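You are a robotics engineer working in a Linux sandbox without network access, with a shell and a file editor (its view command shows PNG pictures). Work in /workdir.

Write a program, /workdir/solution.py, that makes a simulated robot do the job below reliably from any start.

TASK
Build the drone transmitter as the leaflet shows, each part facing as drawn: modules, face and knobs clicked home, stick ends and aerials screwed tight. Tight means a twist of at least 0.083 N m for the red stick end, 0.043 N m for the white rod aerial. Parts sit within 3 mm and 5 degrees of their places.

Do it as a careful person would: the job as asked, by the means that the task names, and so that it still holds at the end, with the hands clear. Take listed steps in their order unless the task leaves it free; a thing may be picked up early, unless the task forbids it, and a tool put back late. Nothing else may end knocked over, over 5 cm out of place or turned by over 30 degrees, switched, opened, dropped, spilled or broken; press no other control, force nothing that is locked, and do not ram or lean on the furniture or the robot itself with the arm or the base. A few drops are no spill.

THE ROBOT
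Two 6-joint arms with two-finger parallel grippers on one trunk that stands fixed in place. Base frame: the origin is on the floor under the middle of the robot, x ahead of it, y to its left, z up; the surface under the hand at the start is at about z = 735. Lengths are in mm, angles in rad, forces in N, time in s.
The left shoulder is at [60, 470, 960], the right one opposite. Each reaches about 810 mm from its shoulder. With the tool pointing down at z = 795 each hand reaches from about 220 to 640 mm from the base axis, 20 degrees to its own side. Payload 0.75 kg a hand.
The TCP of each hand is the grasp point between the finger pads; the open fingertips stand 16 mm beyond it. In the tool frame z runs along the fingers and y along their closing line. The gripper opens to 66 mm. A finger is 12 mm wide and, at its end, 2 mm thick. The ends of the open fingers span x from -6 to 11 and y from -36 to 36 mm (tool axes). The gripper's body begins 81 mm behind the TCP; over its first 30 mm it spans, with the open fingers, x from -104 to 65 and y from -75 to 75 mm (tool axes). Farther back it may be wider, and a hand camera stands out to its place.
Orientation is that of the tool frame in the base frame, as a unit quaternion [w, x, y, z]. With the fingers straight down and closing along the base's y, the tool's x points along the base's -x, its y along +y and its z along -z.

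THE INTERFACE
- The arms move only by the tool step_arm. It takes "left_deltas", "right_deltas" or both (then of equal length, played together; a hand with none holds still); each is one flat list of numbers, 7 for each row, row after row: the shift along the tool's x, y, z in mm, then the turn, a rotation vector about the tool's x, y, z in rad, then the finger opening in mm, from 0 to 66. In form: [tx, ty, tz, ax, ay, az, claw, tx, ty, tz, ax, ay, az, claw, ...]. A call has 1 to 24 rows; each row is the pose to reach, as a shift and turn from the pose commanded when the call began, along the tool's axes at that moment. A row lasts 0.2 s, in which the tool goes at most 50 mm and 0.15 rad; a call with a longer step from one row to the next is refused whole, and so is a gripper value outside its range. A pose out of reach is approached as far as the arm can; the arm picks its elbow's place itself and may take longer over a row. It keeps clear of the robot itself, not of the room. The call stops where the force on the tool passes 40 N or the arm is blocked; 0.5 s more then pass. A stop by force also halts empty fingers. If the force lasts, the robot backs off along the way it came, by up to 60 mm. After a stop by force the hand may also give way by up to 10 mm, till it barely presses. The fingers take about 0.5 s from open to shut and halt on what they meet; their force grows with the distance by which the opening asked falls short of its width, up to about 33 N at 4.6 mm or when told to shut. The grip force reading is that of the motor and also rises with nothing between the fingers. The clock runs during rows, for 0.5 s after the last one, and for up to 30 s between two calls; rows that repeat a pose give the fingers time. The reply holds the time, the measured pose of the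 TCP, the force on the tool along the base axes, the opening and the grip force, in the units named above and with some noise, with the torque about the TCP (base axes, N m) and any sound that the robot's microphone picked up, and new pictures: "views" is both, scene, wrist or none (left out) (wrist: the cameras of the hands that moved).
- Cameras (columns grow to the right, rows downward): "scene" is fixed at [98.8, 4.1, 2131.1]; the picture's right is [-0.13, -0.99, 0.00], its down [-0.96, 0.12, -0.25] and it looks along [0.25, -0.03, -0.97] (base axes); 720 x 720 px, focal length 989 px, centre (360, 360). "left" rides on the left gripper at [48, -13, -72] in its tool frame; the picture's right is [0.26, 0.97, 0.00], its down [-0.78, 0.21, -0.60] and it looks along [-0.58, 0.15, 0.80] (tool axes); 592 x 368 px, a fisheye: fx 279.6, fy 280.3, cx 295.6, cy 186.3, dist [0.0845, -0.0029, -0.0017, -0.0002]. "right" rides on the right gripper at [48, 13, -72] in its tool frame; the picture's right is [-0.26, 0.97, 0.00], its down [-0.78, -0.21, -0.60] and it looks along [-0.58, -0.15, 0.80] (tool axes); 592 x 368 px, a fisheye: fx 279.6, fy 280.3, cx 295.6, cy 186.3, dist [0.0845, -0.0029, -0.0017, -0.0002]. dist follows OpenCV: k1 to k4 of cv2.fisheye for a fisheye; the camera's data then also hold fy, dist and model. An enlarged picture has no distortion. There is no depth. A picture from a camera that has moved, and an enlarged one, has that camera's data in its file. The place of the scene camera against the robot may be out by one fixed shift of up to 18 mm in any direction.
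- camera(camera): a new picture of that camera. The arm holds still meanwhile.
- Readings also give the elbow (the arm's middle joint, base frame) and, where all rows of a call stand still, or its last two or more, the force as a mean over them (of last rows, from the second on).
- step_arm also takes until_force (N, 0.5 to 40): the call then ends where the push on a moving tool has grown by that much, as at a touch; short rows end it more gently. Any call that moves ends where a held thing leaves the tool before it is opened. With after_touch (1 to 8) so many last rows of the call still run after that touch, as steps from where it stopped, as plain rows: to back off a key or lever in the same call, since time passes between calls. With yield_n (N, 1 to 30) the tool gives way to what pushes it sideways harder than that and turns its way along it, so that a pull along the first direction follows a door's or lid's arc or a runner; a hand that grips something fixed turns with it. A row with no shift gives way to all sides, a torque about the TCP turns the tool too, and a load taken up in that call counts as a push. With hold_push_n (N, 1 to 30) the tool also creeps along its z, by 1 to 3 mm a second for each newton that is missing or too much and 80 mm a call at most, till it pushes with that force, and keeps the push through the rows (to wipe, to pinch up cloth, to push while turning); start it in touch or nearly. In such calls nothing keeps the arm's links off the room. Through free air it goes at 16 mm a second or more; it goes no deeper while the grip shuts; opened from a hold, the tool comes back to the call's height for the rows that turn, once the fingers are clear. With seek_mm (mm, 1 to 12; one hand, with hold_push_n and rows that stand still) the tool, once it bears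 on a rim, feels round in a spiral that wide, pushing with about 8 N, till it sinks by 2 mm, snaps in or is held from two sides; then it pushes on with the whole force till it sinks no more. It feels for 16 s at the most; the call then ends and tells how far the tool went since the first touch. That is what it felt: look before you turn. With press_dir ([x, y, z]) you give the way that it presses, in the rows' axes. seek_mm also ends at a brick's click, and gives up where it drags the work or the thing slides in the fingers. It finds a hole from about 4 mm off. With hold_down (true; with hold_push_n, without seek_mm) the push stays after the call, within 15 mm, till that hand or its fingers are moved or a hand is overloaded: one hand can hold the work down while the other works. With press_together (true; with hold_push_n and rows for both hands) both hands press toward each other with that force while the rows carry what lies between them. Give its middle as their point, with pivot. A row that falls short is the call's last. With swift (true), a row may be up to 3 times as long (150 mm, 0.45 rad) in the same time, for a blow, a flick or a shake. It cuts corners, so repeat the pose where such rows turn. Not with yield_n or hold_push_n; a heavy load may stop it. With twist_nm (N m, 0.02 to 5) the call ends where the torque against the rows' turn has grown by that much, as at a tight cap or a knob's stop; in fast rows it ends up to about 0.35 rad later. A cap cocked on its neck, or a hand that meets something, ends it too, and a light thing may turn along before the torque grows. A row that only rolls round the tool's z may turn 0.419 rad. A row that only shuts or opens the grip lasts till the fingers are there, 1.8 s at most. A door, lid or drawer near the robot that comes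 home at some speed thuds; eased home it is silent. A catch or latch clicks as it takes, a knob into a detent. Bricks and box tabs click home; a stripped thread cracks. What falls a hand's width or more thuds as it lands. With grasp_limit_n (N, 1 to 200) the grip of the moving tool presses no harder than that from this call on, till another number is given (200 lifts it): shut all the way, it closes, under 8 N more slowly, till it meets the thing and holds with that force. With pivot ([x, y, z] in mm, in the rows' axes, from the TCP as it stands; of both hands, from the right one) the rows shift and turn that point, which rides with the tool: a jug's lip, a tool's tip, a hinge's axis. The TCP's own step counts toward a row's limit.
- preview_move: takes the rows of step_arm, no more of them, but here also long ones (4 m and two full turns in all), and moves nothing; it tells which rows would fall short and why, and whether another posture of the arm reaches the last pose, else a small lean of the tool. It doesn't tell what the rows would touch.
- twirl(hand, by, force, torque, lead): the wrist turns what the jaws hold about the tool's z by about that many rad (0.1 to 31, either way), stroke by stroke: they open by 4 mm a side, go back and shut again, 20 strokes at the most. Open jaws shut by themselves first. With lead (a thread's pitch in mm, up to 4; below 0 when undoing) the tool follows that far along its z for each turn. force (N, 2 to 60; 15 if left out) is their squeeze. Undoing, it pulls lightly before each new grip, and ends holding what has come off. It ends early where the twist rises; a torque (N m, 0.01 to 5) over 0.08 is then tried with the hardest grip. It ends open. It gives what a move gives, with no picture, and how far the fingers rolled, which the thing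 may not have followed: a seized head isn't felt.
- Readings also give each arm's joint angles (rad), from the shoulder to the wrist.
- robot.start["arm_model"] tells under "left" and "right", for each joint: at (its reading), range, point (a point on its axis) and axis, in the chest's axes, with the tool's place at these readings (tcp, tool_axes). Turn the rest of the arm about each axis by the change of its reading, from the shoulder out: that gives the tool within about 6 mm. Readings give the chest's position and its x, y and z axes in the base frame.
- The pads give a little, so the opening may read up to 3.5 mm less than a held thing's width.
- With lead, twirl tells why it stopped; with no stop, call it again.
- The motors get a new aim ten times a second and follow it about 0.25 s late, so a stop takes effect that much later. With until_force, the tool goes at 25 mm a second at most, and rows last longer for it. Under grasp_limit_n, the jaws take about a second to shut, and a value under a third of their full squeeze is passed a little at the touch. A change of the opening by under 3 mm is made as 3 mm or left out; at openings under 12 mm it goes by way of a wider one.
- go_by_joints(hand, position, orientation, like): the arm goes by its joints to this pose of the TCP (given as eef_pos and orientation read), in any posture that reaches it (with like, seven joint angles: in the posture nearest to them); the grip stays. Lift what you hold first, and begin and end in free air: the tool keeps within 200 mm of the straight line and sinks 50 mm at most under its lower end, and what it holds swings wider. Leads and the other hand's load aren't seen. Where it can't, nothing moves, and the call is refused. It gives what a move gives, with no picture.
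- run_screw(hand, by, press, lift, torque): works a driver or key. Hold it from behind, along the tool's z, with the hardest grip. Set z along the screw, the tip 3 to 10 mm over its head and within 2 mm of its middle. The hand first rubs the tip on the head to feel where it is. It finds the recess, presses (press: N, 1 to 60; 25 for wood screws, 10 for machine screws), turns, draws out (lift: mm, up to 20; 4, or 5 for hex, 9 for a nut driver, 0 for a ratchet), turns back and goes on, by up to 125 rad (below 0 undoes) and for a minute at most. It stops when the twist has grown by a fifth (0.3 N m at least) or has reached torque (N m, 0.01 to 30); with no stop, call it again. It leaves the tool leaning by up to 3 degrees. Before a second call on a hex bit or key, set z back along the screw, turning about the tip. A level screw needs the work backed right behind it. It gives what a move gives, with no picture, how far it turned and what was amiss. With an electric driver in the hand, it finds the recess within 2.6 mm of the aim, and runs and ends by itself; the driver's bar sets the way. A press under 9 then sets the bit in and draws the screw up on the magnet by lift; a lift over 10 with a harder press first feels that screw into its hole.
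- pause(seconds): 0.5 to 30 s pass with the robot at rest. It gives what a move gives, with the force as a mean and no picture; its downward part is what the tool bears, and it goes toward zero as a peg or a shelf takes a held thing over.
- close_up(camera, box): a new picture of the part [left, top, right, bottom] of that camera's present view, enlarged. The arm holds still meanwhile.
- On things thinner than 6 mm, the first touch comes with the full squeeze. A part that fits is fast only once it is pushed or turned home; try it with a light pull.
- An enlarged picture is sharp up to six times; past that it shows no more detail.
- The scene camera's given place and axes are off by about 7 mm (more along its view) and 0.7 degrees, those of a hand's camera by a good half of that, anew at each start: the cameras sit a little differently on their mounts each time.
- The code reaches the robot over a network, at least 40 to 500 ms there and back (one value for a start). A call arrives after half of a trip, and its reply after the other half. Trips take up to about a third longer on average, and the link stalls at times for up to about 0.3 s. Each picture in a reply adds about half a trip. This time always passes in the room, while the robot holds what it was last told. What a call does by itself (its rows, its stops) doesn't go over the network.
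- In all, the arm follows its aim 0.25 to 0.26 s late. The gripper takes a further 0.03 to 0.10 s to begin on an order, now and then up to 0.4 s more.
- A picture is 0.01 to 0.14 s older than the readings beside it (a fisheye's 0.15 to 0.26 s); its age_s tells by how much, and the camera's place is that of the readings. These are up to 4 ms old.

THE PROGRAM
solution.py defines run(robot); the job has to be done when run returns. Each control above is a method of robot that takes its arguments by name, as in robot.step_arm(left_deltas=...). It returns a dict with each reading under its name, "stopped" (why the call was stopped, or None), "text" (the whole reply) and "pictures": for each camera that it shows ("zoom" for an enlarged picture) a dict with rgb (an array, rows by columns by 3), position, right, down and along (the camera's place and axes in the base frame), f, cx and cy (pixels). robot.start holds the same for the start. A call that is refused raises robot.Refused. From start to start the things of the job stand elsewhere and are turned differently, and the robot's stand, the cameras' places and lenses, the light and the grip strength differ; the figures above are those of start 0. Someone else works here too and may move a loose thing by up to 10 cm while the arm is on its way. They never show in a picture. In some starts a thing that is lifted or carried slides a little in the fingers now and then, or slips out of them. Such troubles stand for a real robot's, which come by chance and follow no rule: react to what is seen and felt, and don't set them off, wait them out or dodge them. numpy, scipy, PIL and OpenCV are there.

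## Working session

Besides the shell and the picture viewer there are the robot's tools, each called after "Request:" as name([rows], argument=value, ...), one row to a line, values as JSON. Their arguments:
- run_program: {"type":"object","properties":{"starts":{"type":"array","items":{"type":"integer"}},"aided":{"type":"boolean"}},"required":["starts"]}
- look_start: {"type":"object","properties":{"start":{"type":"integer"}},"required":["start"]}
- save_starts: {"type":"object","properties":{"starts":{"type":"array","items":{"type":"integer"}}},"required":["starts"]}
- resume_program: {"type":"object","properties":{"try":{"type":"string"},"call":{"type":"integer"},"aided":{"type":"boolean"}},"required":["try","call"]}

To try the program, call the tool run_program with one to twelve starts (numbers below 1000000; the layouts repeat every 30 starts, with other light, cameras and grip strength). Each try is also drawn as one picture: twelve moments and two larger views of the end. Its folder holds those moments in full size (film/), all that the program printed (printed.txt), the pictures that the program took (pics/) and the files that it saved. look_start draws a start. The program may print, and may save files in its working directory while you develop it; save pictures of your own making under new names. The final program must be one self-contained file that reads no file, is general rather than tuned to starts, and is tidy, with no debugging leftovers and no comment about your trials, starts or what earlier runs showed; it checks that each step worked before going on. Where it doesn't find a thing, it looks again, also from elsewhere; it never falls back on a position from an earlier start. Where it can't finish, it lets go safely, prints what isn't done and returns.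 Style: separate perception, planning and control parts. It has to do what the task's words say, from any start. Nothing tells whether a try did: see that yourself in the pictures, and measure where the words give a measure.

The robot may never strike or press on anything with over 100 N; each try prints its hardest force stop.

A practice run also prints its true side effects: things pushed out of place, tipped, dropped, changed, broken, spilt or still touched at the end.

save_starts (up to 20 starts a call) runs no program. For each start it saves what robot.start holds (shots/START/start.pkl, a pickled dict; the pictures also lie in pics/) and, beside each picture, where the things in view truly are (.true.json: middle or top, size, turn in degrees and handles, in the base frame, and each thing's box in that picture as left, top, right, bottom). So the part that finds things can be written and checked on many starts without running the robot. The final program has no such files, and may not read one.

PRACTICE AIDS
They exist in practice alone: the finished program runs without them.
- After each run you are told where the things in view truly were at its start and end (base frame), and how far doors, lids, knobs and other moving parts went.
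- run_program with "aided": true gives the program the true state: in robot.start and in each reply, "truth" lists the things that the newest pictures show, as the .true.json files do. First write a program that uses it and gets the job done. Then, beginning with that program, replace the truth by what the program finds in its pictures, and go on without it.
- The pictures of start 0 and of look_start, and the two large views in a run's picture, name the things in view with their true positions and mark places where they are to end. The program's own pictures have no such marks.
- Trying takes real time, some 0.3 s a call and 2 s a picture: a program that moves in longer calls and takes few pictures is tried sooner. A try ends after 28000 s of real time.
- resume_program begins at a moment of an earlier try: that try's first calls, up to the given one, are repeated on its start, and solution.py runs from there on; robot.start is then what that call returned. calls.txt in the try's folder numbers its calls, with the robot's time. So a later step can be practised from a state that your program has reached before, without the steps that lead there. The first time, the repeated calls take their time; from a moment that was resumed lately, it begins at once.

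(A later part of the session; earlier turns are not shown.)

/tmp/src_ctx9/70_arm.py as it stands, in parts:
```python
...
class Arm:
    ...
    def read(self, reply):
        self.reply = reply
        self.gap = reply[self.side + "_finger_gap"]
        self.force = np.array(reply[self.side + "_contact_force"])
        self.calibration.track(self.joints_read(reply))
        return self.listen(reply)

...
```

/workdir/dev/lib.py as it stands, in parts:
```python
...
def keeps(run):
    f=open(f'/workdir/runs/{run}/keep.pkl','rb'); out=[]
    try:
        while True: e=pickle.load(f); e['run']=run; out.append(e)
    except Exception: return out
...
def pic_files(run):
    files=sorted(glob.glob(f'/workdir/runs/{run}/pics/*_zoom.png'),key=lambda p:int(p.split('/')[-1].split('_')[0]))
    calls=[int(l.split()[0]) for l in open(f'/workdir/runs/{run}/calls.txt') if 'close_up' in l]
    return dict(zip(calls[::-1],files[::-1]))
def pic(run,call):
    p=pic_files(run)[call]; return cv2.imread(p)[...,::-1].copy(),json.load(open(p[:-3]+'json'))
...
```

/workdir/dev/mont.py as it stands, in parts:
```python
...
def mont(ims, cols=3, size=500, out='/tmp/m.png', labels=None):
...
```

```bash
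cd /workdir && cat dev/lib.py | head -90; W=170 dev/lg 041_start1 2 203 213 | head -40;  W=170 dev/lg 041_start13 1 239 458 | grep -v press | head -70
```

```text
import os,glob,pickle,json,time,sys
os.environ['OPENBLAS_NUM_THREADS']='1'
for _f in sorted(glob.glob('/workdir/src/*.py')): exec(compile(open(_f).read(),_f,'exec'))
def log(*a,**k): pass
def keep(*a): pass
def checkpoint(*a): pass
np.set_printoptions(precision=2,suppress=True,linewidth=200)
sys.path.insert(0,'/workdir/dev'); from mont import mont
def load(p): return pickle.load(open(p,'rb'))
def start_of(s): return load(f'/workdir/shots/{s}/start.pkl')
def V(e):
    v=View(dict(rgb=e['rgb'],f=e['f'],cx=e['c'][0]+.5,cy=e['c'][1]+.5,position=e['T'][:3,3],right=e['T'][:3,0],down=e['T'][:3,1],along=e['T'][:3,2])); v.hand=fingers_mesh(e['gap']).moved(inverse(e['mount'])); return v
TN={'base':BASE,'face':FACE,'battery':BATTERY,'board':BOARD,'display':DISPLAY,'radio':RADIO,'motor':MOTOR,'toggle':TOGGLE,'stick unit':STICK,'knob':KNOB,'stick end':CAP,'aerial':AERIAL}
def truth_things(s):
    out=[]
    for t in json.load(open(glob.glob(f'/workdir/shots/{s%30}/pics/*scene.true.json')[0]))['things']:
        k=[v for n,v in TN.items() if n in t['name']][0]; c=t['centre']; T=flat_pose(c[0],c[1],735,t['yaw']*DEG)
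        if k is BASE: T=T@pose((0,-10.5,0))
        if k is AERIAL: T[2,3]=745
        if k is CAP: T=CAP.resting(np.array(c),rot(EZ*(t['yaw']*DEG+np.pi))@CAP.rests[0][0])
        out.append(Thing(k,T))
    return out
def draw(v,mesh,T,size=400,pad=0.15,others=(),im=None):
    o=Outline(v,mesh,T,others,count=1200)
    px=o.project(T)[0]
    if len(px)==0: return cv2.resize(v.rgb,(size,size))
    lo,hi=px.min(0),px.max(0); c=(lo+hi)/2; r=(hi-lo).max()*(0.5+pad); s=size/2/r
    im=cv2.warpAffine(v.rgb,np.array([[s,0,size/2-s*c[0]],[0,s,size/2-s*c[1]]]),(size,size),flags=cv2.INTER_CUBIC)
    im=(255*(im/255.)**0.8).astype(np.uint8)
    for p in (px-c)*s+size/2: cv2.circle(im,(int(p[0]*16),int(p[1]*16)),10,(255,0,255),-1,cv2.LINE_AA,4)
    return im
class FakeRobot:
    def __init__(self,s): self.start=start_of(s)
def fake_arms(s): r=FakeRobot(s); return {h:Arm(r,h) for h in ('right','left')}
def full_truth(s):
    T=truth_things(s); a=[t for t in T if t.kind is AERIAL][0]
    H=a.T@pose((22.5,0,-10)); T+=[Thing(HOLDER,H),Thing(AERIAL,H@HOLDER_SEATS[1])]
    return T
def fake_scene(s):
    sc=Scene(); sc.things=full_truth(s); sc.mat=(sc.cells[...,0]>min(t.middle[0] for t in sc.things)-35)&(abs(sc.cells[...,1])<650)&(sc.cells[...,0]<800); return sc
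def plan_view(things,extra=(),size=400):
    im=np.full((size,size*3//2,3),255,np.uint8); k=size/700
    def px(p): return np.c_[size*.75-p[:,1]*k,(850-p[:,0])*k].astype(np.int32)
    for t,c in [(t,(90,90,90)) for t in things]+list(extra): cv2.polylines(im,[cv2.convexHull(px(apply(t.T,t.kind.hull)))],True,c,1,cv2.LINE_AA)
    return im
NAMES={k.name:k for k in KINDS+LOADED_HOLDERS}
def keeps(run):
    f=open(f'/workdir/runs/{run}/keep.pkl','rb'); out=[]
    try:
        while True: e=pickle.load(f); e['run']=run; out.append(e)
    except Exception: return out
import functools
@functools.cache
def pic_files(run):
    files=sorted(glob.glob(f'/workdir/runs/{run}/pics/*_zoom.png'),key=lambda p:int(p.split('/')[-1].split('_')[0]))
    calls=[int(l.split()[0]) for l in open(f'/workdir/runs/{run}/calls.txt') if 'close_up' in l]
    return dict(zip(calls[::-1],files[::-1]))
def pic(run,call):
    p=pic_files(run)[call]; return cv2.imread(p)[...,::-1].copy(),json.load(open(p[:-3]+'json'))
def show(run,calls,cols=3,size=500):
    P=pic_files(run); calls=[max(c for c in P if c<=k) for k in calls]; mont([pic(run,c)[0] for c in calls],cols,size,labels=calls)
def KV(e,off=0):
    rgb,j=pic(e['run'],e['call']-off); T=e['T']
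    v=View(dict(rgb=rgb,f=j.get('f',j.get('focal')),cx=j['cx'],cy=j['cy'],position=T[:3,3],right=T[:3,0],down=T[:3,1],along=T[:3,2]),e['mat'])
    v.hand=Mesh(e['hand'].astype(float),None,None,None,None); return v
def KK(name,e): return NAMES[name] if name!='base' else replace(BASE,mesh=join(BASE.mesh,*[NAMES[n].mesh.moved(T) for n,T in e['seats']]))
def KM(e): return KK(e['what'],e).mesh
def KO(e):
    c=e['prior'][0][:3,3]; T=[(n,T) for n,T in e['things'] if norm(T[:2,3]-c[:2])<200]
    same=[x for x in T if x[0]==e['what']]; me=min(same,key=lambda x:norm(x[1][:3,3]-c)) if same else None
    return [KK(n,e).mesh.moved(t) for n,t in T if me is None or t is not me[1] or norm(t[:3,3]-c)>15]
def KD(e,size=400,pad=.15): return draw(KV(e),KM(e),e['found'][0],size,pad,KO(e))
def JJ(run):
    f=open(f'/workdir/runs/{run}/joints.pkl','rb'); out=[]
    try:
        while True: out.append(pickle.load(f))
    except Exception: return out
def scatter(series,xl,yl,title='',size=(360,260),grid=(.2,10)):
    im=np.full((size[1],size[0],3),255,np.uint8); X=lambda x:int((x-xl[0])/(xl[1]-xl[0])*size[0]); Y=lambda y:int((yl[1]-y)/(yl[1]-yl[0])*size[1])
    for x in np.arange(np.ceil(xl[0]/grid[0])*grid[0],xl[1],grid[0]): cv2.line(im,(X(x),0),(X(x),size[1]),(225,)*3); cv2.putText(im,'%g'%round(x,2),(X(x),size[1]-3),0,.33,(0,0,0))
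    for y in np.arange(np.ceil(yl[0]/grid[1])*grid[1],yl[1],grid[1]): cv2.line(im,(0,Y(y)),(size[0],Y(y)),(225,)*3 if y else (120,)*3); cv2.putText(im,'%g'%y,(1,Y(y)),0,.33,(0,0,0))
    for xs,ys,c,r in series:
        for x,y in zip(xs,ys): cv2.circle(im,(X(x),Y(y)),r,c,-1)
    cv2.putText(im,title,(40,14),0,.5,(0,0,0)); cv2.rectangle(im,(0,0),size,(0,0,0)); return im
def sheet(ims,cols): cv2.imwrite('/tmp/m.png',np.vstack([np.hstack(ims[k:k+cols]) for k in range(0,len(ims),cols)])[...,::-1])
def job_at(run,call=None):
    calls=sorted(int(p.split('ck_')[1][:-4]) for p in glob.glob(f'/workdir/runs/{run}/ck_*.pkl')); call=max(c for c in calls if call is None or c<=call)
    class U(pickle.Unpickler):
        def persistent_load(self,n): return None if n=='robot' else globals()[n[6:]] if n.startswith('class ') else NAMES[n]
    return U(open(f'/workdir/runs/{run}/ck_{call}.pkl','rb')).load()
203 INJECT drop battery at [11.7 -31.4 69.8]
205 SETBACK the battery slipped
209   judge battery gain 1.16 support 0.54
209   judge battery gain 1.24 support 0.57
209   judge battery gain 1.26 support 0.27
209   judge battery gain 1.32 support 0.37
209   judge battery gain 1.19 support 0.14
209   judge battery gain 1.21 support 0.12
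209 blob [500.4 -284.2 745.0] 838 battery [497.7 -283.8 749.2] 106.88
209 CHECKPOINT t 314 cpu 13
209 SETBACK the battery cannot be taken
213   judge battery gain 1.35 support 0.59
213   judge battery gain 1.27 support 0.49
213   judge battery gain 1.25 support 0.26
213   judge battery gain 1.31 support 0.33
213   judge battery gain 0.95 support 0.09
213   judge battery gain 1.15 support 0.37
213 blob [501.0 -283.5 745.0] 828 battery [498.1 -283.7 748.9] 106.84
213 CHECKPOINT t 319 cpu 14
213 SETBACK the battery cannot be taken
239 INJECT drop battery at [-86.2 -34.9 76.9]
241 SETBACK the battery slipped
245 blob [328.3 -55.2 745.0] 1869 battery [328.7 -56.0 746.6] 148.81
245 CHECKPOINT t 338 cpu 13
245 take right battery [328.7 -56.0 746.6] lean 20 cost 1.4
249   locate battery [-0.0 0.5 -0.1 | -0.1 -0.0 0.0]
252   locate battery [-0.1 0.1 -0.2 | 0.6 -0.2 -180.0]
252 SETBACK the battery lies otherwise
255 CHECKPOINT t 354 cpu 14
255 take right battery [328.6 -55.5 746.3] lean 20 cost 2.3
260   locate battery [0.2 -0.2 -0.1 | -0.2 -0.0 179.8]
260 SETBACK the battery lies otherwise
263 CHECKPOINT t 368 cpu 16
263 take right battery [328.8 -55.6 746.1] lean 10 cost 2.8
267   locate battery [-0.1 0.1 -0.4 | 0.5 -0.3 0.4]
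270   locate battery [-0.1 -0.0 0.2 | 0.2 -0.1 -0.0]
272   at grip [0.5 -0.0 -0.7 | -0.0 -0.1 0.1]
273   gap 57.0 of 58.0 [0.0 0.1 -0.8 | 0.0 0.1 0.2]
276   load support 0.58 [-0.2 0.0 0.4 | 0.0 -0.1 0.1]
276 leave battery [522.5 -537.5 758.6] -1.00
280 blob [487.6 -510.7 745.0] 1299 None
283   load support 0.54 [0.1 0.0 -0.1 | -0.1 0.1 0.0]
327 SETBACK the battery does not come down on the table
327 leave battery [328.7 -55.5 758.6] -1.00
331 blob [389.9 -122.6 745.0] 2070 None
334   load support 0.57 [0.3 -0.4 -1.2 | -1.5 -1.7 0.2]
353   locate battery [0.3 0.3 -1.0 | 0.8 0.1 0.3]
356 CHECKPOINT t 505 cpu 18
356 take right battery [330.6 -52.3 745.8] lean 1 cost 1.5
360   locate battery [0.0 -0.1 0.2 | -0.2 0.2 -0.0]
363   locate battery [-0.1 -0.2 0.0 | 0.0 0.1 0.1]
369   at grip [0.3 -0.3 0.5 | -0.1 0.1 0.3]
370   gap 57.0 of 58.0 [0.5 0.2 0.8 | 0.1 0.0 0.2]
373   load support 0.52 [0.2 0.1 0.3 | 0.2 0.1 -0.1]
373 leave battery [502.5 -557.5 758.6] -1.00
379   load support 0.52 [0.0 0.1 -0.0 | 0.2 0.0 -0.1]
394   locate battery [0.7 -0.6 -0.9 | 0.3 0.0 -0.3]
394 CHECKPOINT t 559 cpu 20
394 take right battery [504.2 -557.5 745.9] lean 0 cost 0.0
398   locate battery [-0.1 0.2 0.4 | -0.0 0.2 -0.1]
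401   locate battery [0.1 0.2 -0.1 | 0.9 -0.9 179.9]
401 SETBACK the battery lies otherwise
404 CHECKPOINT t 573 cpu 21
404 take right battery [504.1 -557.1 746.2] lean 10 cost 1.7
408   locate battery [0.3 0.0 0.1 | -1.2 0.6 -180.0]
408 SETBACK the battery lies otherwise
412 CHECKPOINT t 584 cpu 21
412 take right battery [504.3 -557.1 746.3] lean 10 cost 1.7
417   locate battery [-0.1 -0.4 -0.4 | 0.5 -0.3 0.3]
420   locate battery [0.0 0.3 -0.1 | 0.1 -0.2 0.0]
421   at grip [0.4 0.3 -0.2 | -0.0 -0.2 -0.2]
422   gap 57.0 of 58.0 [0.1 0.5 -0.4 | 0.1 -0.2 -0.1]
425   load support 0.55 [-0.2 0.2 0.2 | 0.4 0.2 0.2]
425 leave battery [522.5 -577.5 758.6] -1.00
431   load support 0.57 [0.1 -0.0 -0.2 | 0.0 0.0 0.0]
447   locate battery [0.2 -0.1 -1.2 | 0.5 -0.2 0.3]
447 CHECKPOINT t 634 cpu 22
447 take right battery [525.6 -577.8 745.6] lean 1 cost 0.0
451   locate battery [-0.2 -0.0 0.6 | -0.5 -1.4 179.9]
451 SETBACK the battery lies otherwise
454 CHECKPOINT t 647 cpu 23
454 take right battery [525.5 -577.9 746.2] lean 40 cost 3.1
458   locate battery [0.2 0.1 -0.4 | 0.3 1.5 -179.8]
458 SETBACK the battery lies otherwise
458 STUCK the battery lies otherwise
```

```bash
cd /workdir && cat src/27_kinds.py
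```

```text
@dataclass(eq=False)
class Kind:
    """A kind of part: its shape, the ways to hold it, and how it goes into the transmitter."""
    name: str
    mesh: Mesh
    period: float  # the turn about z after which it looks the same; 0 if it is round
    grips: list = ()  # (spot between the fingers, closing direction or None for any level one, width, cost)
    seats: list = ()  # its poses in the base's frame
    gates: tuple = (7.9,)  # how far above its seat it meets the things that guide it
    clicks: bool = False
    twist: float = 0.0  # the least twist (N m) with which it is screwed tight
    thread: float = 0.0  # how far it turns on its way down
    squeeze: float = 200.0  # the grip (N) with which it is tightened; the fingers slip before it comes to harm
    shallow: tuple = ()  # the widths of the grips with so little hold that the fingertips first have to touch down
    lies: bool = False  # it is found on its side
    favour: float = 1.0  # its weight against kinds that look much like it

    @cached_property
    def middle(self):
        return (self.mesh.low + self.mesh.high) / 2

    @cached_property
    def radius(self):
        return norm(self.mesh.quads.reshape(-1, 3)[:, :2]).max()

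    @cached_property
    def size(self):
        return norm(self.hull - self.middle).max()

    @cached_property
    def hull(self):
        corners = self.mesh.quads.reshape(-1, 3)
        return corners[ConvexHull(corners).vertices]

    @cached_property
    def skin(self):
        return self.mesh.surface(max(6.0, self.radius / 6))

    @cached_property
    def turns(self):
        """The turns about z that leave it looking the same."""
        return np.array([flat_pose(0, 0, 0, yaw) for yaw in np.arange(0, 2 * np.pi - 1e-6, self.period or 15 * DEG)])

    @cached_property
    def rests(self):
        """The ways it can lie, as rotations with the yaw after which they repeat; the usual one first."""
        sides = [(rot(EY * np.pi / 2) @ rot(EZ * turn), 2 * np.pi)
                 for turn in np.arange(0, max(self.period, 1) - 0.1, np.pi / 2)]
        upright, over = [(np.eye(3), self.period)], [(rot(EX * np.pi), self.period)]
        if self.radius > 45:
            return upright
        return sides + upright + over if self.lies else upright + sides + over

    def resting(self, middle, rotation):
        """Its pose on the table with its middle over a point."""
        return pose((*(middle - rotation @ self.middle)[:2], TABLE_Z - (self.hull @ rotation[2]).min()), rotation)

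    @cached_property
    def holds(self):
        """All poses of the tool in the part's frame that grip it, with the widths and costs of these grips."""
        tools, widths, costs = [], [], []
        for spot, closing, width, cost in self.grips:
            ways = [heading(k * 15 * DEG) for k in range(24)] if closing is None else [closing, -closing]
            for way, lean in itertools.product(ways, np.r_[-180:180:10, -135:180:90] * DEG):
                along = EX if way[2] else -EZ
                R = rot(way * lean) @ np.c_[np.cross(way, along), way, along]
                pinch = PINCH * (0, 1, 1) if self.twist and lean == 0 else PINCH  # it is to be on the wrist's axis
                tools.append(pose(spot - R @ pinch, R))
                widths.append(width)
                costs.append(cost)
        return np.array(tools), np.array(widths), np.array(costs)


THREAD_LEAD = 0.7 / (2 * np.pi)  # mm for each rad
ROUGH = 2.5  # the cost of a grip that is only good for moving a thing about


def box_grips(z, size_x, size_y):
    return [((0, 0, z), EY, size_y, 0.0), ((0, 0, z), EX, size_x, 0.3 if size_x < 50 else 1.5)]


def both_sides(x, y, z):
    return [pose((-x, y, z)), pose((x, y, z))]


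BASE = Kind("base", base_mesh(), 2 * np.pi, [((0, 68.5, 14), EY, 3, 0.5), ((0, -68.5, 19), EY, 3, 2.0)]
            + [((side * 83.5, y, 14), EX, 3, 0.5) for side in (-1, 1) for y in (-41, 41)]
            + [((side * 40, 83, 11), EX, 22, 0.0) for side in (-1, 1)])
BATTERY = Kind("battery", battery_mesh(), 2 * np.pi, box_grips(19, 58, 30) + [((0, y, 12), EZ, 23.5, ROUGH) for y in (-7, 7)],
               [pose((0, -47, 6))])
BOARD = Kind("board", board_mesh(), 2 * np.pi,
             [((0, 0, 9), EX, 45.7, 0.0), ((0, -18, 15.5), EY, 20, 1.5), ((0, 19, 15.5), EY, 18, 1.5)],
             [pose((0, 14, 6))], (14,), shallow=(20, 18))
RADIO = Kind("radio module", radio_mesh(), np.pi, box_grips(13, 29.7, 19.7), [pose((0, 33, 15.9))], (6,), clicks=True)
DISPLAY = Kind("display module", display_mesh(), 2 * np.pi, box_grips(14, 37.8, 25.7), [pose((0, -4, 15.9))], (6,),
               clicks=True)
MOTOR = Kind("motor", motor_mesh(), 0, [((0, 0, 16), None, 16, 0.0)], both_sides(56, -43, 6))
TOGGLE = Kind("toggle switch", toggle_mesh(), np.pi, box_grips(21, 18, 14) + [((0, 0, 33), None, 6.4, ROUGH)],
              both_sides(56, 51, 6))
STICK = Kind("stick unit", stick_mesh(), np.pi, box_grips(22, 43.5, 39.5) + [((0, 0, 51), None, 4, ROUGH)],
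             both_sides(52, 8, 6))
FACE = Kind("face", face_mesh(), 2 * np.pi, [((0, 25, 26), EY, 23.6, 0.0), ((0, 25, 26), EX, 15.6, 1.0)],
            [pose((0, 0, 20))], (23, 6.5), clicks=True)
KNOB = Kind("knob", knob_mesh(), 0, [((0, 0, 9), None, 17.4, 0.0)], both_sides(27, 52, 39), (8,), clicks=True)
CAP = Kind("stick end", cap_mesh(), 0, [((0, 0, 8), None, 12.3, 0.0), ((0, 0, 9), EZ, 18, ROUGH)],
           both_sides(52, 8, 50.6), (9.1,), twist=0.083, thread=8 * np.pi, lies=True)
AERIAL = Kind("aerial", aerial_mesh(), 0, [((0, 0, 48), None, 13.9, 0.0)], both_sides(40, 81, 20), (7.8,),
              twist=0.043, thread=12 * np.pi, squeeze=24.0)
HOLDER = Kind("aerial holder", holder_mesh(), np.pi)
HOLDER_SEATS = both_sides(22.5, 0, 10)
LOADED_HOLDERS = [HOLDER] + [Kind(f"holder with {count} aerials", join(HOLDER.mesh, *map(AERIAL.mesh.moved, HOLDER_SEATS[:count])),
                                  2 * np.pi / count, favour=1.15 ** count) for count in (1, 2)]
LEAFLET_ORDER = [BATTERY, BOARD, RADIO, DISPLAY, MOTOR, TOGGLE, STICK, FACE, KNOB, CAP, AERIAL]
KINDS = [BASE, HOLDER] + LEAFLET_ORDER  # DEV


@dataclass(eq=False)
class Thing:
    kind: Kind
    T: np.ndarray

    @property
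    def mesh(self):
        return self.kind.mesh.moved(self.T)

    @property
    def middle(self):
        return apply(self.T, self.kind.middle)

    @property
    def upright(self):
        return self.T[2, 2] > 0.95

    @property
    def slope(self):
        """The rotation vector that would lay it flat on the side that is most nearly down."""
        up = self.T[2, :3]
        side = np.abs(up) == np.abs(up).max() if self.kind.period or abs(up[2]) > 0.7 else (1, 1, 0)
        return turn_between(self.T[:3, :3] @ unit(up * side), EZ)

    @property
    def askew(self):
        return norm(self.slope) > 0.12

    @property
    def on_table(self):
        return apply(self.T, self.kind.hull)[:, 2].min() < TABLE_Z + 4
```

```bash
cd /workdir && cat > /tmp/a.py <<'E'
exec(open('/workdir/dev/lib.py').read())
L=[('041_start1',209),('041_start13',252),('041_start13',401),('041_start13',451),('041_start4',611),('041_start4',615),('041_start6',747),('041_start6',751),('041_start11',779),('041_start8',2220),('041_start8',340),('041_start8',646)]
ims=[];lab=[]
for r,c in L:
    P=pic_files(r); k=max(x for x in P if x<=c); ims.append(pic(r,k)[0]); lab.append('%s %d'%(r[9:],k))
mont(ims,4,380,labels=lab)
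E
python3 /tmp/a.py; W=170 dev/lg 041_start8 0 2100 2230 | head -40; sed -n 60,128p src/25_parts.py
```

```text
2106 INJECT drop stick end at [55.0 34.5 101.7]
2108 SETBACK the stick end slipped
2120 rummage stick end [138, 0, 0, 0, 0, 0, 0, 0]
2124 rummage [374.1 -226.5 780.0] [0.0 -0.0 1.0]
2124 CHECKPOINT t 3127 cpu 191
2124 SETBACK the stick end cannot be taken
2136 rummage stick end [0, 122, 0, 0, 0, 0, 109, 149]
2140 rummage [374.2 -226.7 780.4] [-0.0 0.0 1.0]
2140 CHECKPOINT t 3149 cpu 203
2140 SETBACK the stick end cannot be taken
2152 rummage stick end [0, 160, 151, 115, 0, 0, 0, 0]
2156 rummage [374.2 -226.3 780.3] [-0.0 -0.0 1.0]
2156 CHECKPOINT t 3174 cpu 216
2156 SETBACK the stick end cannot be taken
2168 rummage stick end [0, 165, 0, 162, 0, 0, 0, 0]
2172 rummage None
2176 rummage [374.3 -226.3 780.0] [-0.0 -0.0 1.0]
2176 CHECKPOINT t 3200 cpu 228
2176 SETBACK the stick end cannot be taken
2188 rummage stick end [0, 148, 122, 0, 0, 157, 0, 0]
2192 rummage [374.4 -226.4 779.9] [0.0 0.0 1.0]
2192 CHECKPOINT t 3222 cpu 239
2192 SETBACK the stick end cannot be taken
2204 rummage stick end [0, 0, 0, 0, 156, 173, 0, 0]
2208 rummage [374.1 -226.8 780.4] [0.0 -0.0 1.0]
2208 CHECKPOINT t 3244 cpu 250
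2208 SETBACK the stick end cannot be taken
2220 rummage stick end [0, 0, 0, 104, 166, 0, 0, 0]
2224 rummage [374.0 -226.8 780.5] [0.0 -0.0 1.0]
2224 CHECKPOINT t 3266 cpu 260
2224 SETBACK the stick end cannot be taken
2224 STUCK the stick end cannot be taken
2227 END t 3278 cpu 264
def radio_mesh():
    under, top = 6.3, 16.8
    return join(box(9, 5.7, 0, under, "black"), box(14.85, 9.85, under, top, "steel"),
                lathe([(2.6, top), (2.6, 17.7)], "brass", top="brass", facets=16))


def motor_mesh():
    return join(lathe([(8, 0), (8, 18.9), (7, 20.1)], "steel", "steel", "steel"),
                lathe([(5.5, 20.6), (5.5, 26)], "brass", "brass", "brass"))


def toggle_mesh():
    body = [(0, 0), (0, 25), (0, 28.8, "steel"), (-0.7, 29.5)]
    lever = [(3.2, 29.5), (3.2, 35.8), (1.25, 36.9), (2.15, 49.9), (1.2, 52.3)]
    return join(prism(9, 7, body, "orange", bottom="orange", top="steel"), lathe(lever, "steel", top="steel", facets=16))


def stick_mesh():
    top = 28.6
    screw = disc(1.55, top, "steel", 10)
    label = patch(11, 6.1, 0, "label").moved(pose((0, -19.75, 16.6), rot(EX * np.pi / 2)))
    gimbal = [(18, top), (18, 31.9), (16.5, 33.5), (13.3, 33.5), (10.3, 36.1, "black"), (4, 38)]
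    return join(
        box(21.75, 19.75, 0, top, "black", 1.2, 2),
        label, label.moved(flat_pose(0, 0, 0, np.pi)),
        pair(screw, 18, 16), pair(screw, 18, -16),
        lathe(gimbal, "steel", top="black", facets=32),
        lathe([(3.8, 38), (3.8, 43.5)], "steel", top="steel", facets=12),
        lathe([(1.95, 43.5), (1.95, 51.2), (0.4, 53.7)], "steel", top="steel", facets=12))


def knob_mesh():
    return join(lathe([(8.7, 0), (8.7, 15.2)], "black", "black", "dark"), disc(6.25, 15.2, "yellow"),
                disc(3.5, 0, "bore", 12).moved(pose(rotation=rot(EX * np.pi))))


def cap_mesh():
    profile = [(3.3, 0), (6.15, 0), (6.15, 11.8), (5.85, 12.1), (6.15, 12.4), (6.15, 18)]
    return lathe(profile, "ruby", "bore", "ruby")


def aerial_mesh():
    profile = [(6.95, 0), (6.95, 13.2), (6.95, 60, "white"), (5.6, 91), (3, 95.3)]
    return lathe(profile, "brass", "brass", "white")


def holder_mesh():
    return prism(44.5, 19.5, [(0, 0), (0, 10)], "grey", 4, 3, "grey", "white")


def finger_mesh(side):
    """One finger in the tool's frame, with the gripper shut."""
    sections = [(-84, -17, 23, 8, 27.5), (-64, -19, 25, 8, 27.5), (-54, -26.1, 26.2, 7, 28.2),
                (-44, -23, 23, 6, 25.2), (-35, -19.5, 18.4, 5, 24.4), (FINGERTIP, -1.7, 8.2, 0.05, 1.8)]
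    rings = []
    for z, x0, x1, inner, outer in sections:
        y0, y1 = sorted((side * inner, side * outer))
        rings.append([(x1, y1, z), (x0, y1, z), (x0, y0, z), (x1, y0, z)])
    return loft(rings, ["finger"] * 5, "finger", "finger")


FINGERTIP = 16.0
PINCH = np.array([2.5, 0, FINGERTIP - 4])  # the middle of a grip, in the tool's frame
FULL_GAP = 66.0
FINGERS = {side: finger_mesh(side) for side in (-1, 1)}


def fingers_mesh(gap):
    return join(*[mesh.at(y=side * gap / 2) for side, mesh in FINGERS.items()])
```

View /tmp/m.png

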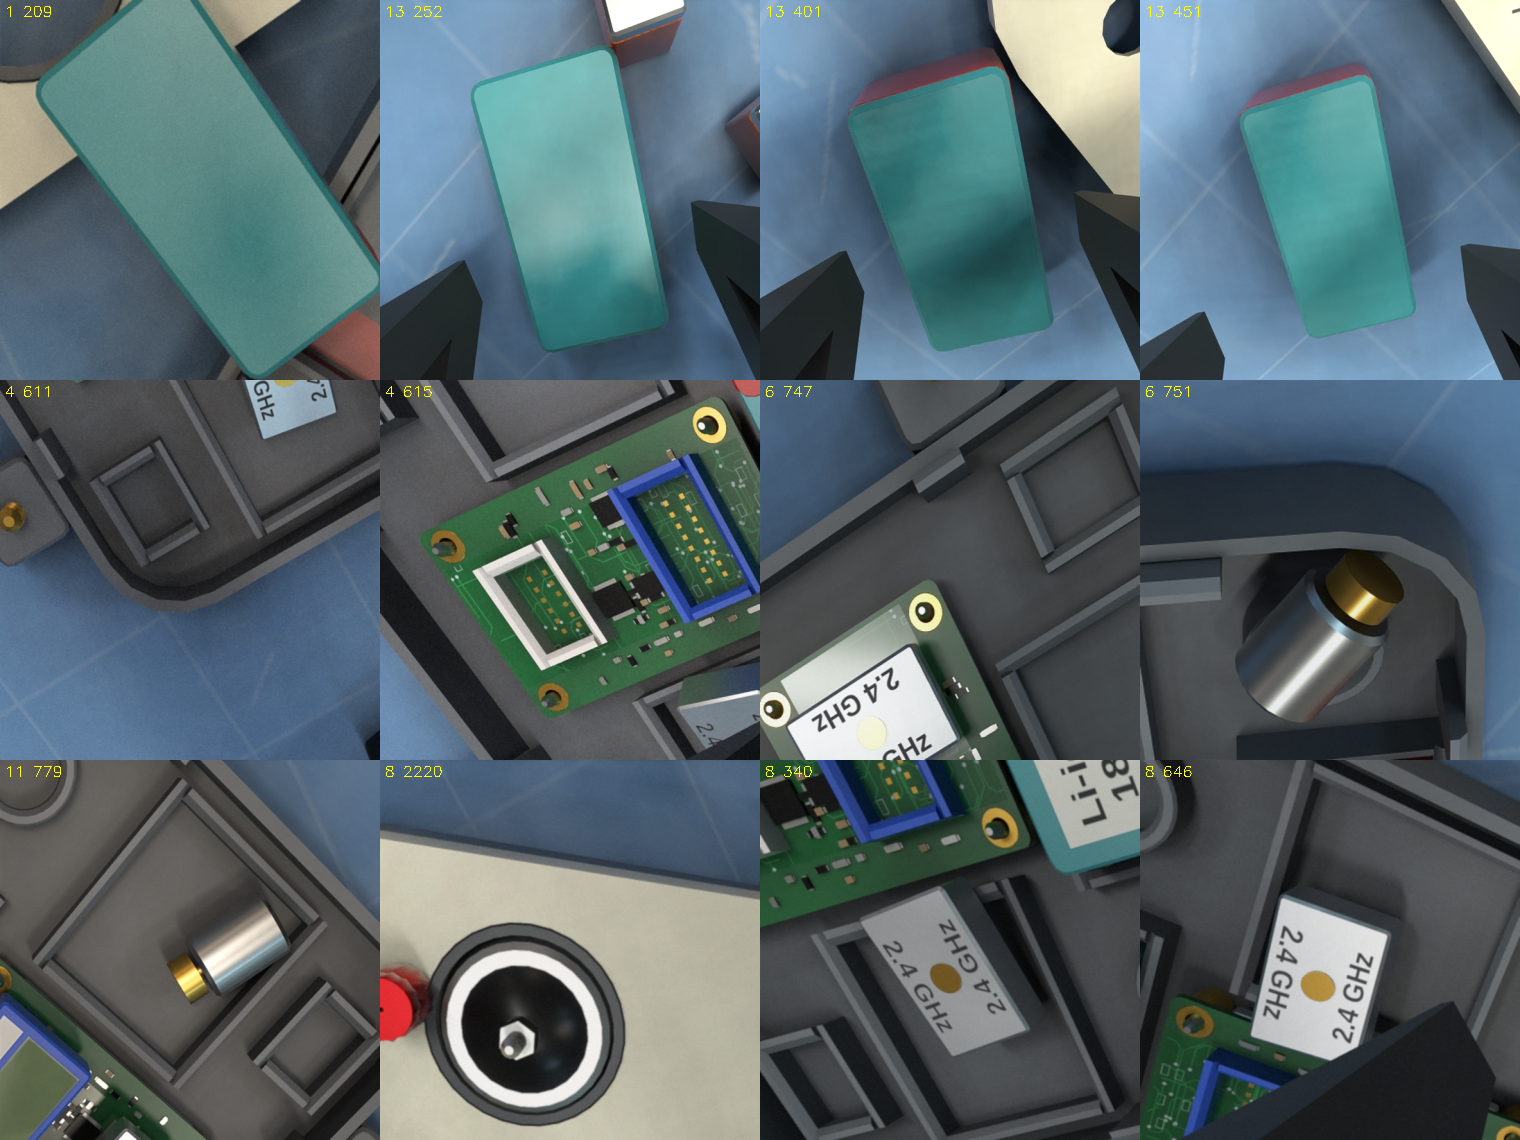

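```bash
cd /workdir && W=120 dev/lg 041_start13 2 398 408 | head -24; W=120 dev/lg 041_start11 2 777 780 | head -12;  W=120 dev/lg 041_start8 2 338 341 | head; cat src/42_colours.py; sed -n 95,178p src/40_fit.py
```

```text
398   judge battery gain 0.77 support 0.57
398   judge battery gain -0.51 support 0.36
398   judge battery gain -0.39 support 0.31
398   judge battery gain 0.73 support 0.53
398   locate battery [-0.1 0.2 0.4 | -0.0 0.2 -0.1]
401   judge battery gain 0.40 support 0.55
401   judge battery gain -0.45 support 0.32
401   judge battery gain -0.35 support 0.31
401   judge battery gain 0.65 support 0.57
401   locate battery [0.1 0.2 -0.1 | 0.9 -0.9 179.9]
401 SETBACK the battery lies otherwise
404 CHECKPOINT t 573 cpu 21
404 take right battery [504.1 -557.1 746.2] lean 10 cost 1.7
408   judge battery gain 1.06 support 0.55
408   judge battery gain -0.09 support 0.29
408   judge battery gain -0.10 support 0.30
408   judge battery gain 1.03 support 0.63
408   locate battery [0.3 0.0 0.1 | -1.2 0.6 -180.0]
408 SETBACK the battery lies otherwise
340   judge radio module gain -0.10 support 0.73
340 rummage None


# =============================================================================
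# Perception: telling things apart by their colours
# =============================================================================

SWATCH, SWATCH_REACH = 56, 7
COLOUR_SPREAD = np.array([0.22, 0.11, 0.06], np.float32)


def appearances():
    """Each material's colours against the mat's, upright and level, under a few lights."""
    upright = np.array([0.38, 0.46, 0.57])
    lights = np.array([[upright * 0.7, upright, upright * 1.3, (upright + 1) / 2], [[0.7] * 3, [1] * 3, [1] * 3, [1] * 3]])
    glare = np.array([[0, 0, 0, 0], [0, 0, 0.12, 0.4]])[..., None] * SHINE[:, None, None, None]
    colours = ALBEDO[:, None, None] * lights
    colours = np.log(colours + (255 - colours) * np.minimum(glare, 1) + 8) - np.log(ALBEDO[MATERIAL["mat"]] + 8)
    return (colours @ CHANNELS.T).reshape(-1, 4, 3).astype(np.float32)


APPEARANCES = appearances()


class Swatch:
    """A coarse copy of a part of a view, with the gain in likelihood if a pixel shows some material."""

    def __init__(self, view, points, others=()):
        self.view = view
        pixels = view.project(points)
        self.step = max((pixels.max(0) - pixels.min(0)).max() / SWATCH, 1.0)
        self.middle = (pixels.max(0) + pixels.min(0)) / 2
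        grid = self.middle + self.step * (np.indices((SWATCH, SWATCH)).transpose(2, 1, 0) - (SWATCH - 1) / 2)
        self.rays = view.rays(grid.reshape(-1, 2))
        colours = (sample(view.colour, grid).reshape(-1, 3) - view.mat_colour).astype(np.float32)
        a, b = APPEARANCES / COLOUR_SPREAD, colours / COLOUR_SPREAD
        distance = ((a ** 2).sum(2)[..., None] - 2 * a @ b.T).min(1) + (b ** 2).sum(1)
        self.likelihood = -np.log1p(np.minimum(distance, 60) / 3)
        self.depth, behind = np.full(len(self.rays), np.inf), np.full(len(self.rays), 2 * MATERIAL["mat"] + 1)
        for other in others:
            index, depth, label = self.draw(other, np.eye(4))
            self.depth[index], behind[index] = depth, label
        self.open = view.inside(grid.reshape(-1, 2)) & np.isinf(cast(view.hand.quads, self.rays)[0])
        self.open &= np.isfinite(self.depth) | ~off_mat(view, grid.reshape(-1, 2))
        self.gain = (self.likelihood - self.likelihood[behind, np.arange(len(behind))]) * self.open

    def draw(self, mesh, T):
        """The pixels in which a mesh would show, with their depths and labels."""
        quads = apply(inverse(self.view.T) @ T, mesh.quads)
        flat = (quads[..., :2] / np.maximum(quads[..., 2:], 1)).reshape(-1, 2)
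        index = np.flatnonzero((self.rays[:, :2] >= flat.min(0)).all(1) & (self.rays[:, :2] <= flat.max(0)).all(1))
        depth, face = cast(quads, self.rays[index])
        front = depth < self.depth[index]
        face = face[front]
        return index[front], depth[front], 2 * mesh.material[face] + (mesh.normals[face] @ T[2, :3] > 0.7)

    def merit(self, mesh, T):
        """The sum of the gains where a mesh shows, and the number of those pixels."""
        index, _, label = self.draw(mesh, T)
        return self.gain[label, index].sum(), self.open[index].sum()

    @cached_property
    def padded(self):
        return np.pad(self.gain.reshape(-1, SWATCH, SWATCH), ((0, 0),) + ((SWATCH_REACH,) * 2,) * 2).ravel()

    def best_shift(self, mesh, T):
        """The greatest merit when a mesh is slid level by a few pixels, and its pose then."""
        index, _, label = self.draw(mesh, T)
        thin, side = 1 + len(index) // 500, SWATCH + 2 * SWATCH_REACH
        shifts = np.indices((2 * SWATCH_REACH + 1,) * 2).reshape(2, -1)
        places = (label * side + index // SWATCH) * side + index % SWATCH
        merits = self.padded[places[::thin] + (shifts[1] * side + shifts[0])[:, None]].sum(1) * thin
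        middle = apply(T, (mesh.low + mesh.high) / 2)
        pixel = self.view.project(middle) + self.step * (shifts[:, merits.argmax()] - SWATCH_REACH)
        return merits.max(), shifted(T, self.view.on_plane(pixel[None], middle[2])[0] - middle)
        self.suit = suit[:, 1:-1] * peak

    def scores(self, moves, spread):
        """How well the edges suit after each of many moves (pixels across, one row for each)."""
        width = self.suit.shape[1]
        table = np.zeros_like(self.suit)
        padded = np.pad(self.suit, ((0, 0), (width, width)))
        span = min(int(2.5 * spread / self.stride) + 1, width)
        for k in range(-span, span + 1):
            table = np.maximum(table, padded[:, width + k:2 * width + k] * np.exp(-0.5 * (k * self.stride / spread) ** 2))
        index = np.clip(moves / self.stride + width / 2, 0, width - 1).astype(np.intp)
        return table.ravel()[index + width * np.arange(len(table))].mean(1)

    def match(self, T, spread):
        """Each point's distance to the steps near it (pixels), its weight, and the best step's merit."""
        moved = ((self.view.project(apply(T, self.points)) - self.origin) * self.normals).sum(1)
        gap = self.offsets - moved[:, None]
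        weights = self.suit * np.exp(-0.5 * (gap / spread) ** 2)
        total, best = weights.sum(1), weights.max(1)
        return (weights * gap).sum(1) / np.maximum(total, 1e-9), best * total / (total + 0.05), best


@dataclass
class Estimate:
    """A pose, the covariance of a nudge of it, and the share of its edges that a picture bore out."""
    T: np.ndarray
    cov: np.ndarray
    support: float = 0.0


def within(T, shift, turn, axes=None):
    """An estimate with these standard deviations along and about the given axes."""
    frame = np.kron(np.eye(2), np.eye(3) if axes is None else axes[:3, :3])
    spread = np.r_[np.broadcast_to(shift, 3), np.broadcast_to(turn, 3)]
    return Estimate(T, frame @ np.diag(spread ** 2 + 1e-10) @ frame.T)


TRIALS = np.r_[np.zeros((1, 6)), np.random.default_rng(1).normal(size=(1199, 6))]


def fit(view, mesh, prior, others=(), least_contrast=0.0):
    """The pose of a mesh that suits both the prior estimate and the edges in a view."""
    def edges(T, count):
        found = Outline(view, mesh, T, others, count)
        if len(found.points) < count / 3:
            found = Outline(view, mesh, T, others, 6 * count)
        found.only(norm(found.contrast) >= least_contrast)
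        return found

    T, root, stiffness = prior.T, np.linalg.cholesky(prior.cov), np.linalg.inv(prior.cov)
    per_mm = view.f / norm(view.local(apply(T, (mesh.low + mesh.high) / 2)))
    sharp = max(1.0, 0.2 * per_mm)
    spread = np.inf
    for scale in 0.4 ** np.arange(4):
        outline = edges(T, 160)
        if len(outline.points) < 12:
            return Estimate(prior.T, prior.cov)
        steps = scale * TRIALS @ root.T
        moves = steps @ outline.slopes(T).T
        spread = max(0.22 * np.sqrt((moves ** 2).mean()), sharp)
        outline.search(T, 13 * spread)
        away = steps + difference(T, prior.T)
        T = nudged(T, steps[np.argmax(outline.scores(moves, spread) - 0.004 * (away @ stiffness * away).sum(1))])
        if spread <= 1.5 * sharp:
            break
    outline = edges(T, 500)
    if len(outline.points) < 12:
        return Estimate(prior.T, prior.cov)
    outline.search(T, 4 * spread + 3)
    trust = min(1.0, 60 / len(outline.points)) / (0.7 * sharp) ** 2
    for spread in np.r_[np.geomspace(1.3 * spread, sharp, 5), sharp]:
        miss, weights, merit = outline.match(T, spread)
        J = outline.slopes(T)
        weighted = J.T * weights * trust
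        cov = np.linalg.inv(weighted @ J + stiffness)
        T = nudged(T, cov @ (1.2 * weighted @ miss + stiffness @ difference(prior.T, T)))
    return Estimate(T, (cov + cov.T) / 2, merit.mean())


def wary_fit(view, mesh, prior, others=()):
    """Like fit, but a pose that is far off the prior wins if the edges bear it out clearly better."""
    near, far = (fit(view, mesh, Estimate(prior.T, scale ** 2 * prior.cov), others) for scale in (1, 3.5))
    return far if far.support > near.support + 0.1 else near
```

```bash
cd /workdir && cat src/30_view.py | sed -n 1,96p; cat /tmp/t2.py 2>/dev/null | head -40; ls runs/041_start11/pics | tail -3; python3 - <<'E'
exec(open('/workdir/dev/lib.py').read())
print(pic('041_start11',779)[1])
print([(e['tag'],e['call']) for e in keeps('041_start11') if 773<e['call']<790])
E
sed -n 776,787p runs/041_start11/calls.txt | cut -c1-120; sed -n 1,45p src/20_mesh.py
```

```text
# =============================================================================
# Perception: pictures, and the camera's true place from the grid of the mat
# =============================================================================

GRID_PITCH = 50.0
CHANNELS = np.array([[1 / 3, 1 / 3, 1 / 3], [1, 0, -1], [0, 1, -1]])


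class View:
    """An undistorted picture. T is the camera's pose, first as read, then as located."""

    def __init__(self, picture, usual_mat=(4.9, -0.65, -0.3)):
        self.rgb = picture["rgb"]
        self.f = float(picture["f"])
        self.centre = np.array([picture["cx"], picture["cy"]], float) - 0.5
        u, _, vt = np.linalg.svd(np.array([picture["right"], picture["down"], picture["along"]], float).T)
        self.read = pose(picture["position"], u @ vt)
        self.T, self.usual_mat = self.read, np.array(usual_mat)
        self.size = np.array(self.rgb.shape[1::-1])
        self.hand = None  # mesh of the fingers, in the camera's frame
        self.mat_map = np.ones((1, 1), bool)  # where on the table the mat lies
        self.tone = np.log(cv2.GaussianBlur(self.rgb.astype(np.float32), (0, 0), 0.8) + 25)

    @cached_property
    def colour(self):
        """Each pixel's brightness, redness and greenness against blue, on a log scale."""
        smooth = np.log(cv2.GaussianBlur(self.rgb.astype(np.float32), (0, 0), 1.3) + 8)
        return cv2.transform(smooth, CHANNELS)

    @cached_property
    def mat_colour(self):
        bright, red, green = self.colour[::4, ::4].reshape(-1, 3).T
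        likely = (red < -0.3) & (red > -1.1) & (green < -0.08) & (green > -0.5) & (bright > np.log(55))
        if likely.mean() < 0.25:
            return self.usual_mat
        return np.array([np.median(channel[likely]) for channel in (bright, red, green)])

    @cached_property
    def mat(self):
        bright, red, green = cv2.split(self.colour - self.mat_colour.astype(np.float32))
        return (np.abs(red) < 0.22) & (np.abs(green - 0.45 * red) < 0.08) & (bright > -0.8)

    def local(self, points):
        return (np.asarray(points, float) - self.T[:3, 3]) @ self.T[:3, :3]

    def pixels(self, local):
        return self.f * local[..., :2] / np.maximum(local[..., 2:], 1.0) + self.centre

    def project(self, points):
        return self.pixels(self.local(points))

    def rays(self, pixels):
        return np.c_[(pixels - self.centre) / self.f, np.ones(len(pixels))]

    def on_plane(self, pixels, z=TABLE_Z):
        rays = self.rays(pixels) @ self.T[:3, :3].T
        return self.T[:3, 3] + rays * ((z - self.T[2, 3]) / np.minimum(rays[:, 2], -1e-3))[:, None]

    def inside(self, pixels, margin=0):
        return ((pixels >= margin) & (pixels <= self.size - 1 - margin)).all(-1)


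def sample(image, pixels):
    """Bilinear values of an image at pixels of shape (n, m, 2)."""
    return cv2.remap(image, pixels.astype(np.float32), None, cv2.INTER_LINEAR, borderMode=cv2.BORDER_REPLICATE)


def cast(quads, rays):
    """Depth and index of the first quad (camera frame) that each ray meets; inf and -1 for none."""
    depth, index = np.full(len(rays), np.inf), np.full(len(rays), -1)
    normals = np.cross(quads[:, 2] - quads[:, 0], quads[:, 3] - quads[:, 1])
    offsets = (normals * quads[:, 0]).sum(1)
    if len(rays) == 0:
        return depth, index
    flat = quads[..., :2] / np.maximum(quads[..., 2:], 1e-3)
    low, high = flat.min(1), flat.max(1)
    facing = (offsets < 0) & (quads[..., 2].max(1) > 0)
    order = np.argsort(rays[:, 1])
    for part in np.array_split(order, 1 + len(rays) // 400):
        r = rays[part].astype(np.float32)
        near = np.flatnonzero(facing & (low <= r[:, :2].max(0)).all(1) & (high >= r[:, :2].min(0)).all(1))
        if len(near) == 0:
            continue
        corners = quads[near].transpose(1, 0, 2)
        walls = np.cross(corners, np.roll(corners, -1, 0)).astype(np.float32)
        hit = r @ walls[0].T <= 0
        for wall in walls[1:]:
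            hit &= r @ wall.T <= 0
        i, j = np.nonzero(hit)
        i, j = part[i], near[j]
        along = offsets[j] / np.minimum((normals[j] * rays[i]).sum(1), -1e-9)
        far_first = np.argsort(-along)
        depth[i[far_first]], index[i[far_first]] = along[far_first], j[far_first]
    return depth, index

exec(open('/workdir/dev/lib.py').read())
ims=[];lab=[]
for run in sorted(glob.glob('/workdir/runs/039_*'),key=lambda p:int(p.split('start')[-1])):
    run=run.split('/')[-1]; K=keeps(run); P=pic_files(run)
    for e in K:
        if e['tag']!='rummage' or e['prior'][0][0,3]>480 or not -260<e['prior'][0][1,3]<-90: continue
        c=max(c for c in P if c<=e['call'] and pic(run,c)[0].shape[0]!=pic(run,c)[0].shape[1] and pic(run,c)[1]['f']<330 and c>e['call']-8) if True else 0
        v=KV(e,e['call']-c); kind=NAMES[e['what']]
        O=[KK(n,e).mesh.moved(t) for n,t in e['things']]
        S=suspects(v,kind,e['prior'][0][:3,3],O); im=v.rgb.copy()
        for k,p in enumerate(v.project(S)): cv2.circle(im,tuple(p.astype(int).tolist()),9,(255,0,255),1); cv2.putText(im,str(k),(int(p[0])+8,int(p[1])-8),0,.45,(255,255,0),1)
        p=v.project(e['prior'][0][:3,3]).astype(int); im=np.pad(im,((150,150),(150,150),(0,0)))[p[1]:p[1]+300,p[0]:p[0]+300]
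        ims.append(im); lab.append('%s %d %s'%(run[9:],c,kind.name[:5]))
mont(ims,5,360,labels=lab)
998_zoom.png
999_zoom.json
999_zoom.png
{'position': [351.0, -219.7, 1027.7], 'right': [-0.8908, 0.4529, 0.0361], 'down': [0.4219, 0.7949, 0.436], 'along': [0.1688, 0.4037, -0.8992], 'f': 1820.2, 'cx': 96.6, 'cy': 901.6, 'age_s': 0.167}
[('suspects', 785)]
776 1058.8 s close_up
777 1059.0 s close_up
778 1059.5 s close_up
779 1060.7 s close_up
780 1062.0 s close_up
781 1063.4 s close_up
782 1064.7 s close_up
783 1066.0 s close_up
784 1067.2 s close_up
785 1068.4 s close_up
786 1071.4 s step_arm
787 1072.2 s go_by_joints

# =============================================================================
# Shapes
# =============================================================================

# The colour of each material's level faces, under a light that makes the mat look as given.
COLOURS = {
    "mat": (112, 148, 190), "grey": (108, 110, 116), "cream": (234, 232, 215),
    "black": (39, 38, 39), "dark": (85, 86, 90), "red": (208, 91, 89),
    "ruby": (154, 29, 33), "teal": (106, 182, 191), "white": (245, 245, 245),
    "green": (52, 100, 66), "label": (80, 140, 105), "blue": (60, 95, 200),
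    "lcd": (128, 145, 112), "orange": (250, 130, 75), "yellow": (250, 215, 65),
    "brass": (187, 149, 69), "steel": (190, 190, 194), "bore": (61, 11, 15),
    "open": (80, 105, 135), "finger": (35, 37, 42),
}
MATERIAL = {name: index for index, name in enumerate(COLOURS)}
ALBEDO = np.array(list(COLOURS.values()), np.float32)
SHINE = np.array([{"mat": 0, "open": 0, "brass": 2, "steel": 2.5}.get(name, 1) for name in COLOURS])


class Mesh:
    """Flat quads with a material each, and the edges between them."""

    def __init__(self, quads, material, edges, sides, crease):
        self.quads, self.material = quads, material
        self.edges, self.sides, self.crease = edges, sides, crease
        cross = np.cross(quads[:, 2] - quads[:, 0], quads[:, 3] - quads[:, 1])
        self.normals, self.areas = unit(cross), norm(cross) / 2
        corners = quads.reshape(-1, 3)
        self.low, self.high = corners.min(0), corners.max(0)

    def moved(self, T):
        return Mesh(apply(T, self.quads), self.material, apply(T, self.edges), self.sides, self.crease)

    def at(self, x=0.0, y=0.0, z=0.0):
        return self.moved(pose((x, y, z)))

    def surface(self, spacing):
        """Points all over the quads, at most spacing apart."""
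        points = []
        for a, b, c, d in self.quads:
            u = np.linspace(0, 1, 2 + int(max(norm(b - a), norm(c - d)) / spacing))[:, None, None]
            v = np.linspace(0, 1, 2 + int(max(norm(d - a), norm(c - b)) / spacing))[None, :, None]
            points.append(((a + u * (b - a)) * (1 - v) + (d + u * (c - d)) * v).reshape(-1, 3))
        points = np.concatenate(points)
```

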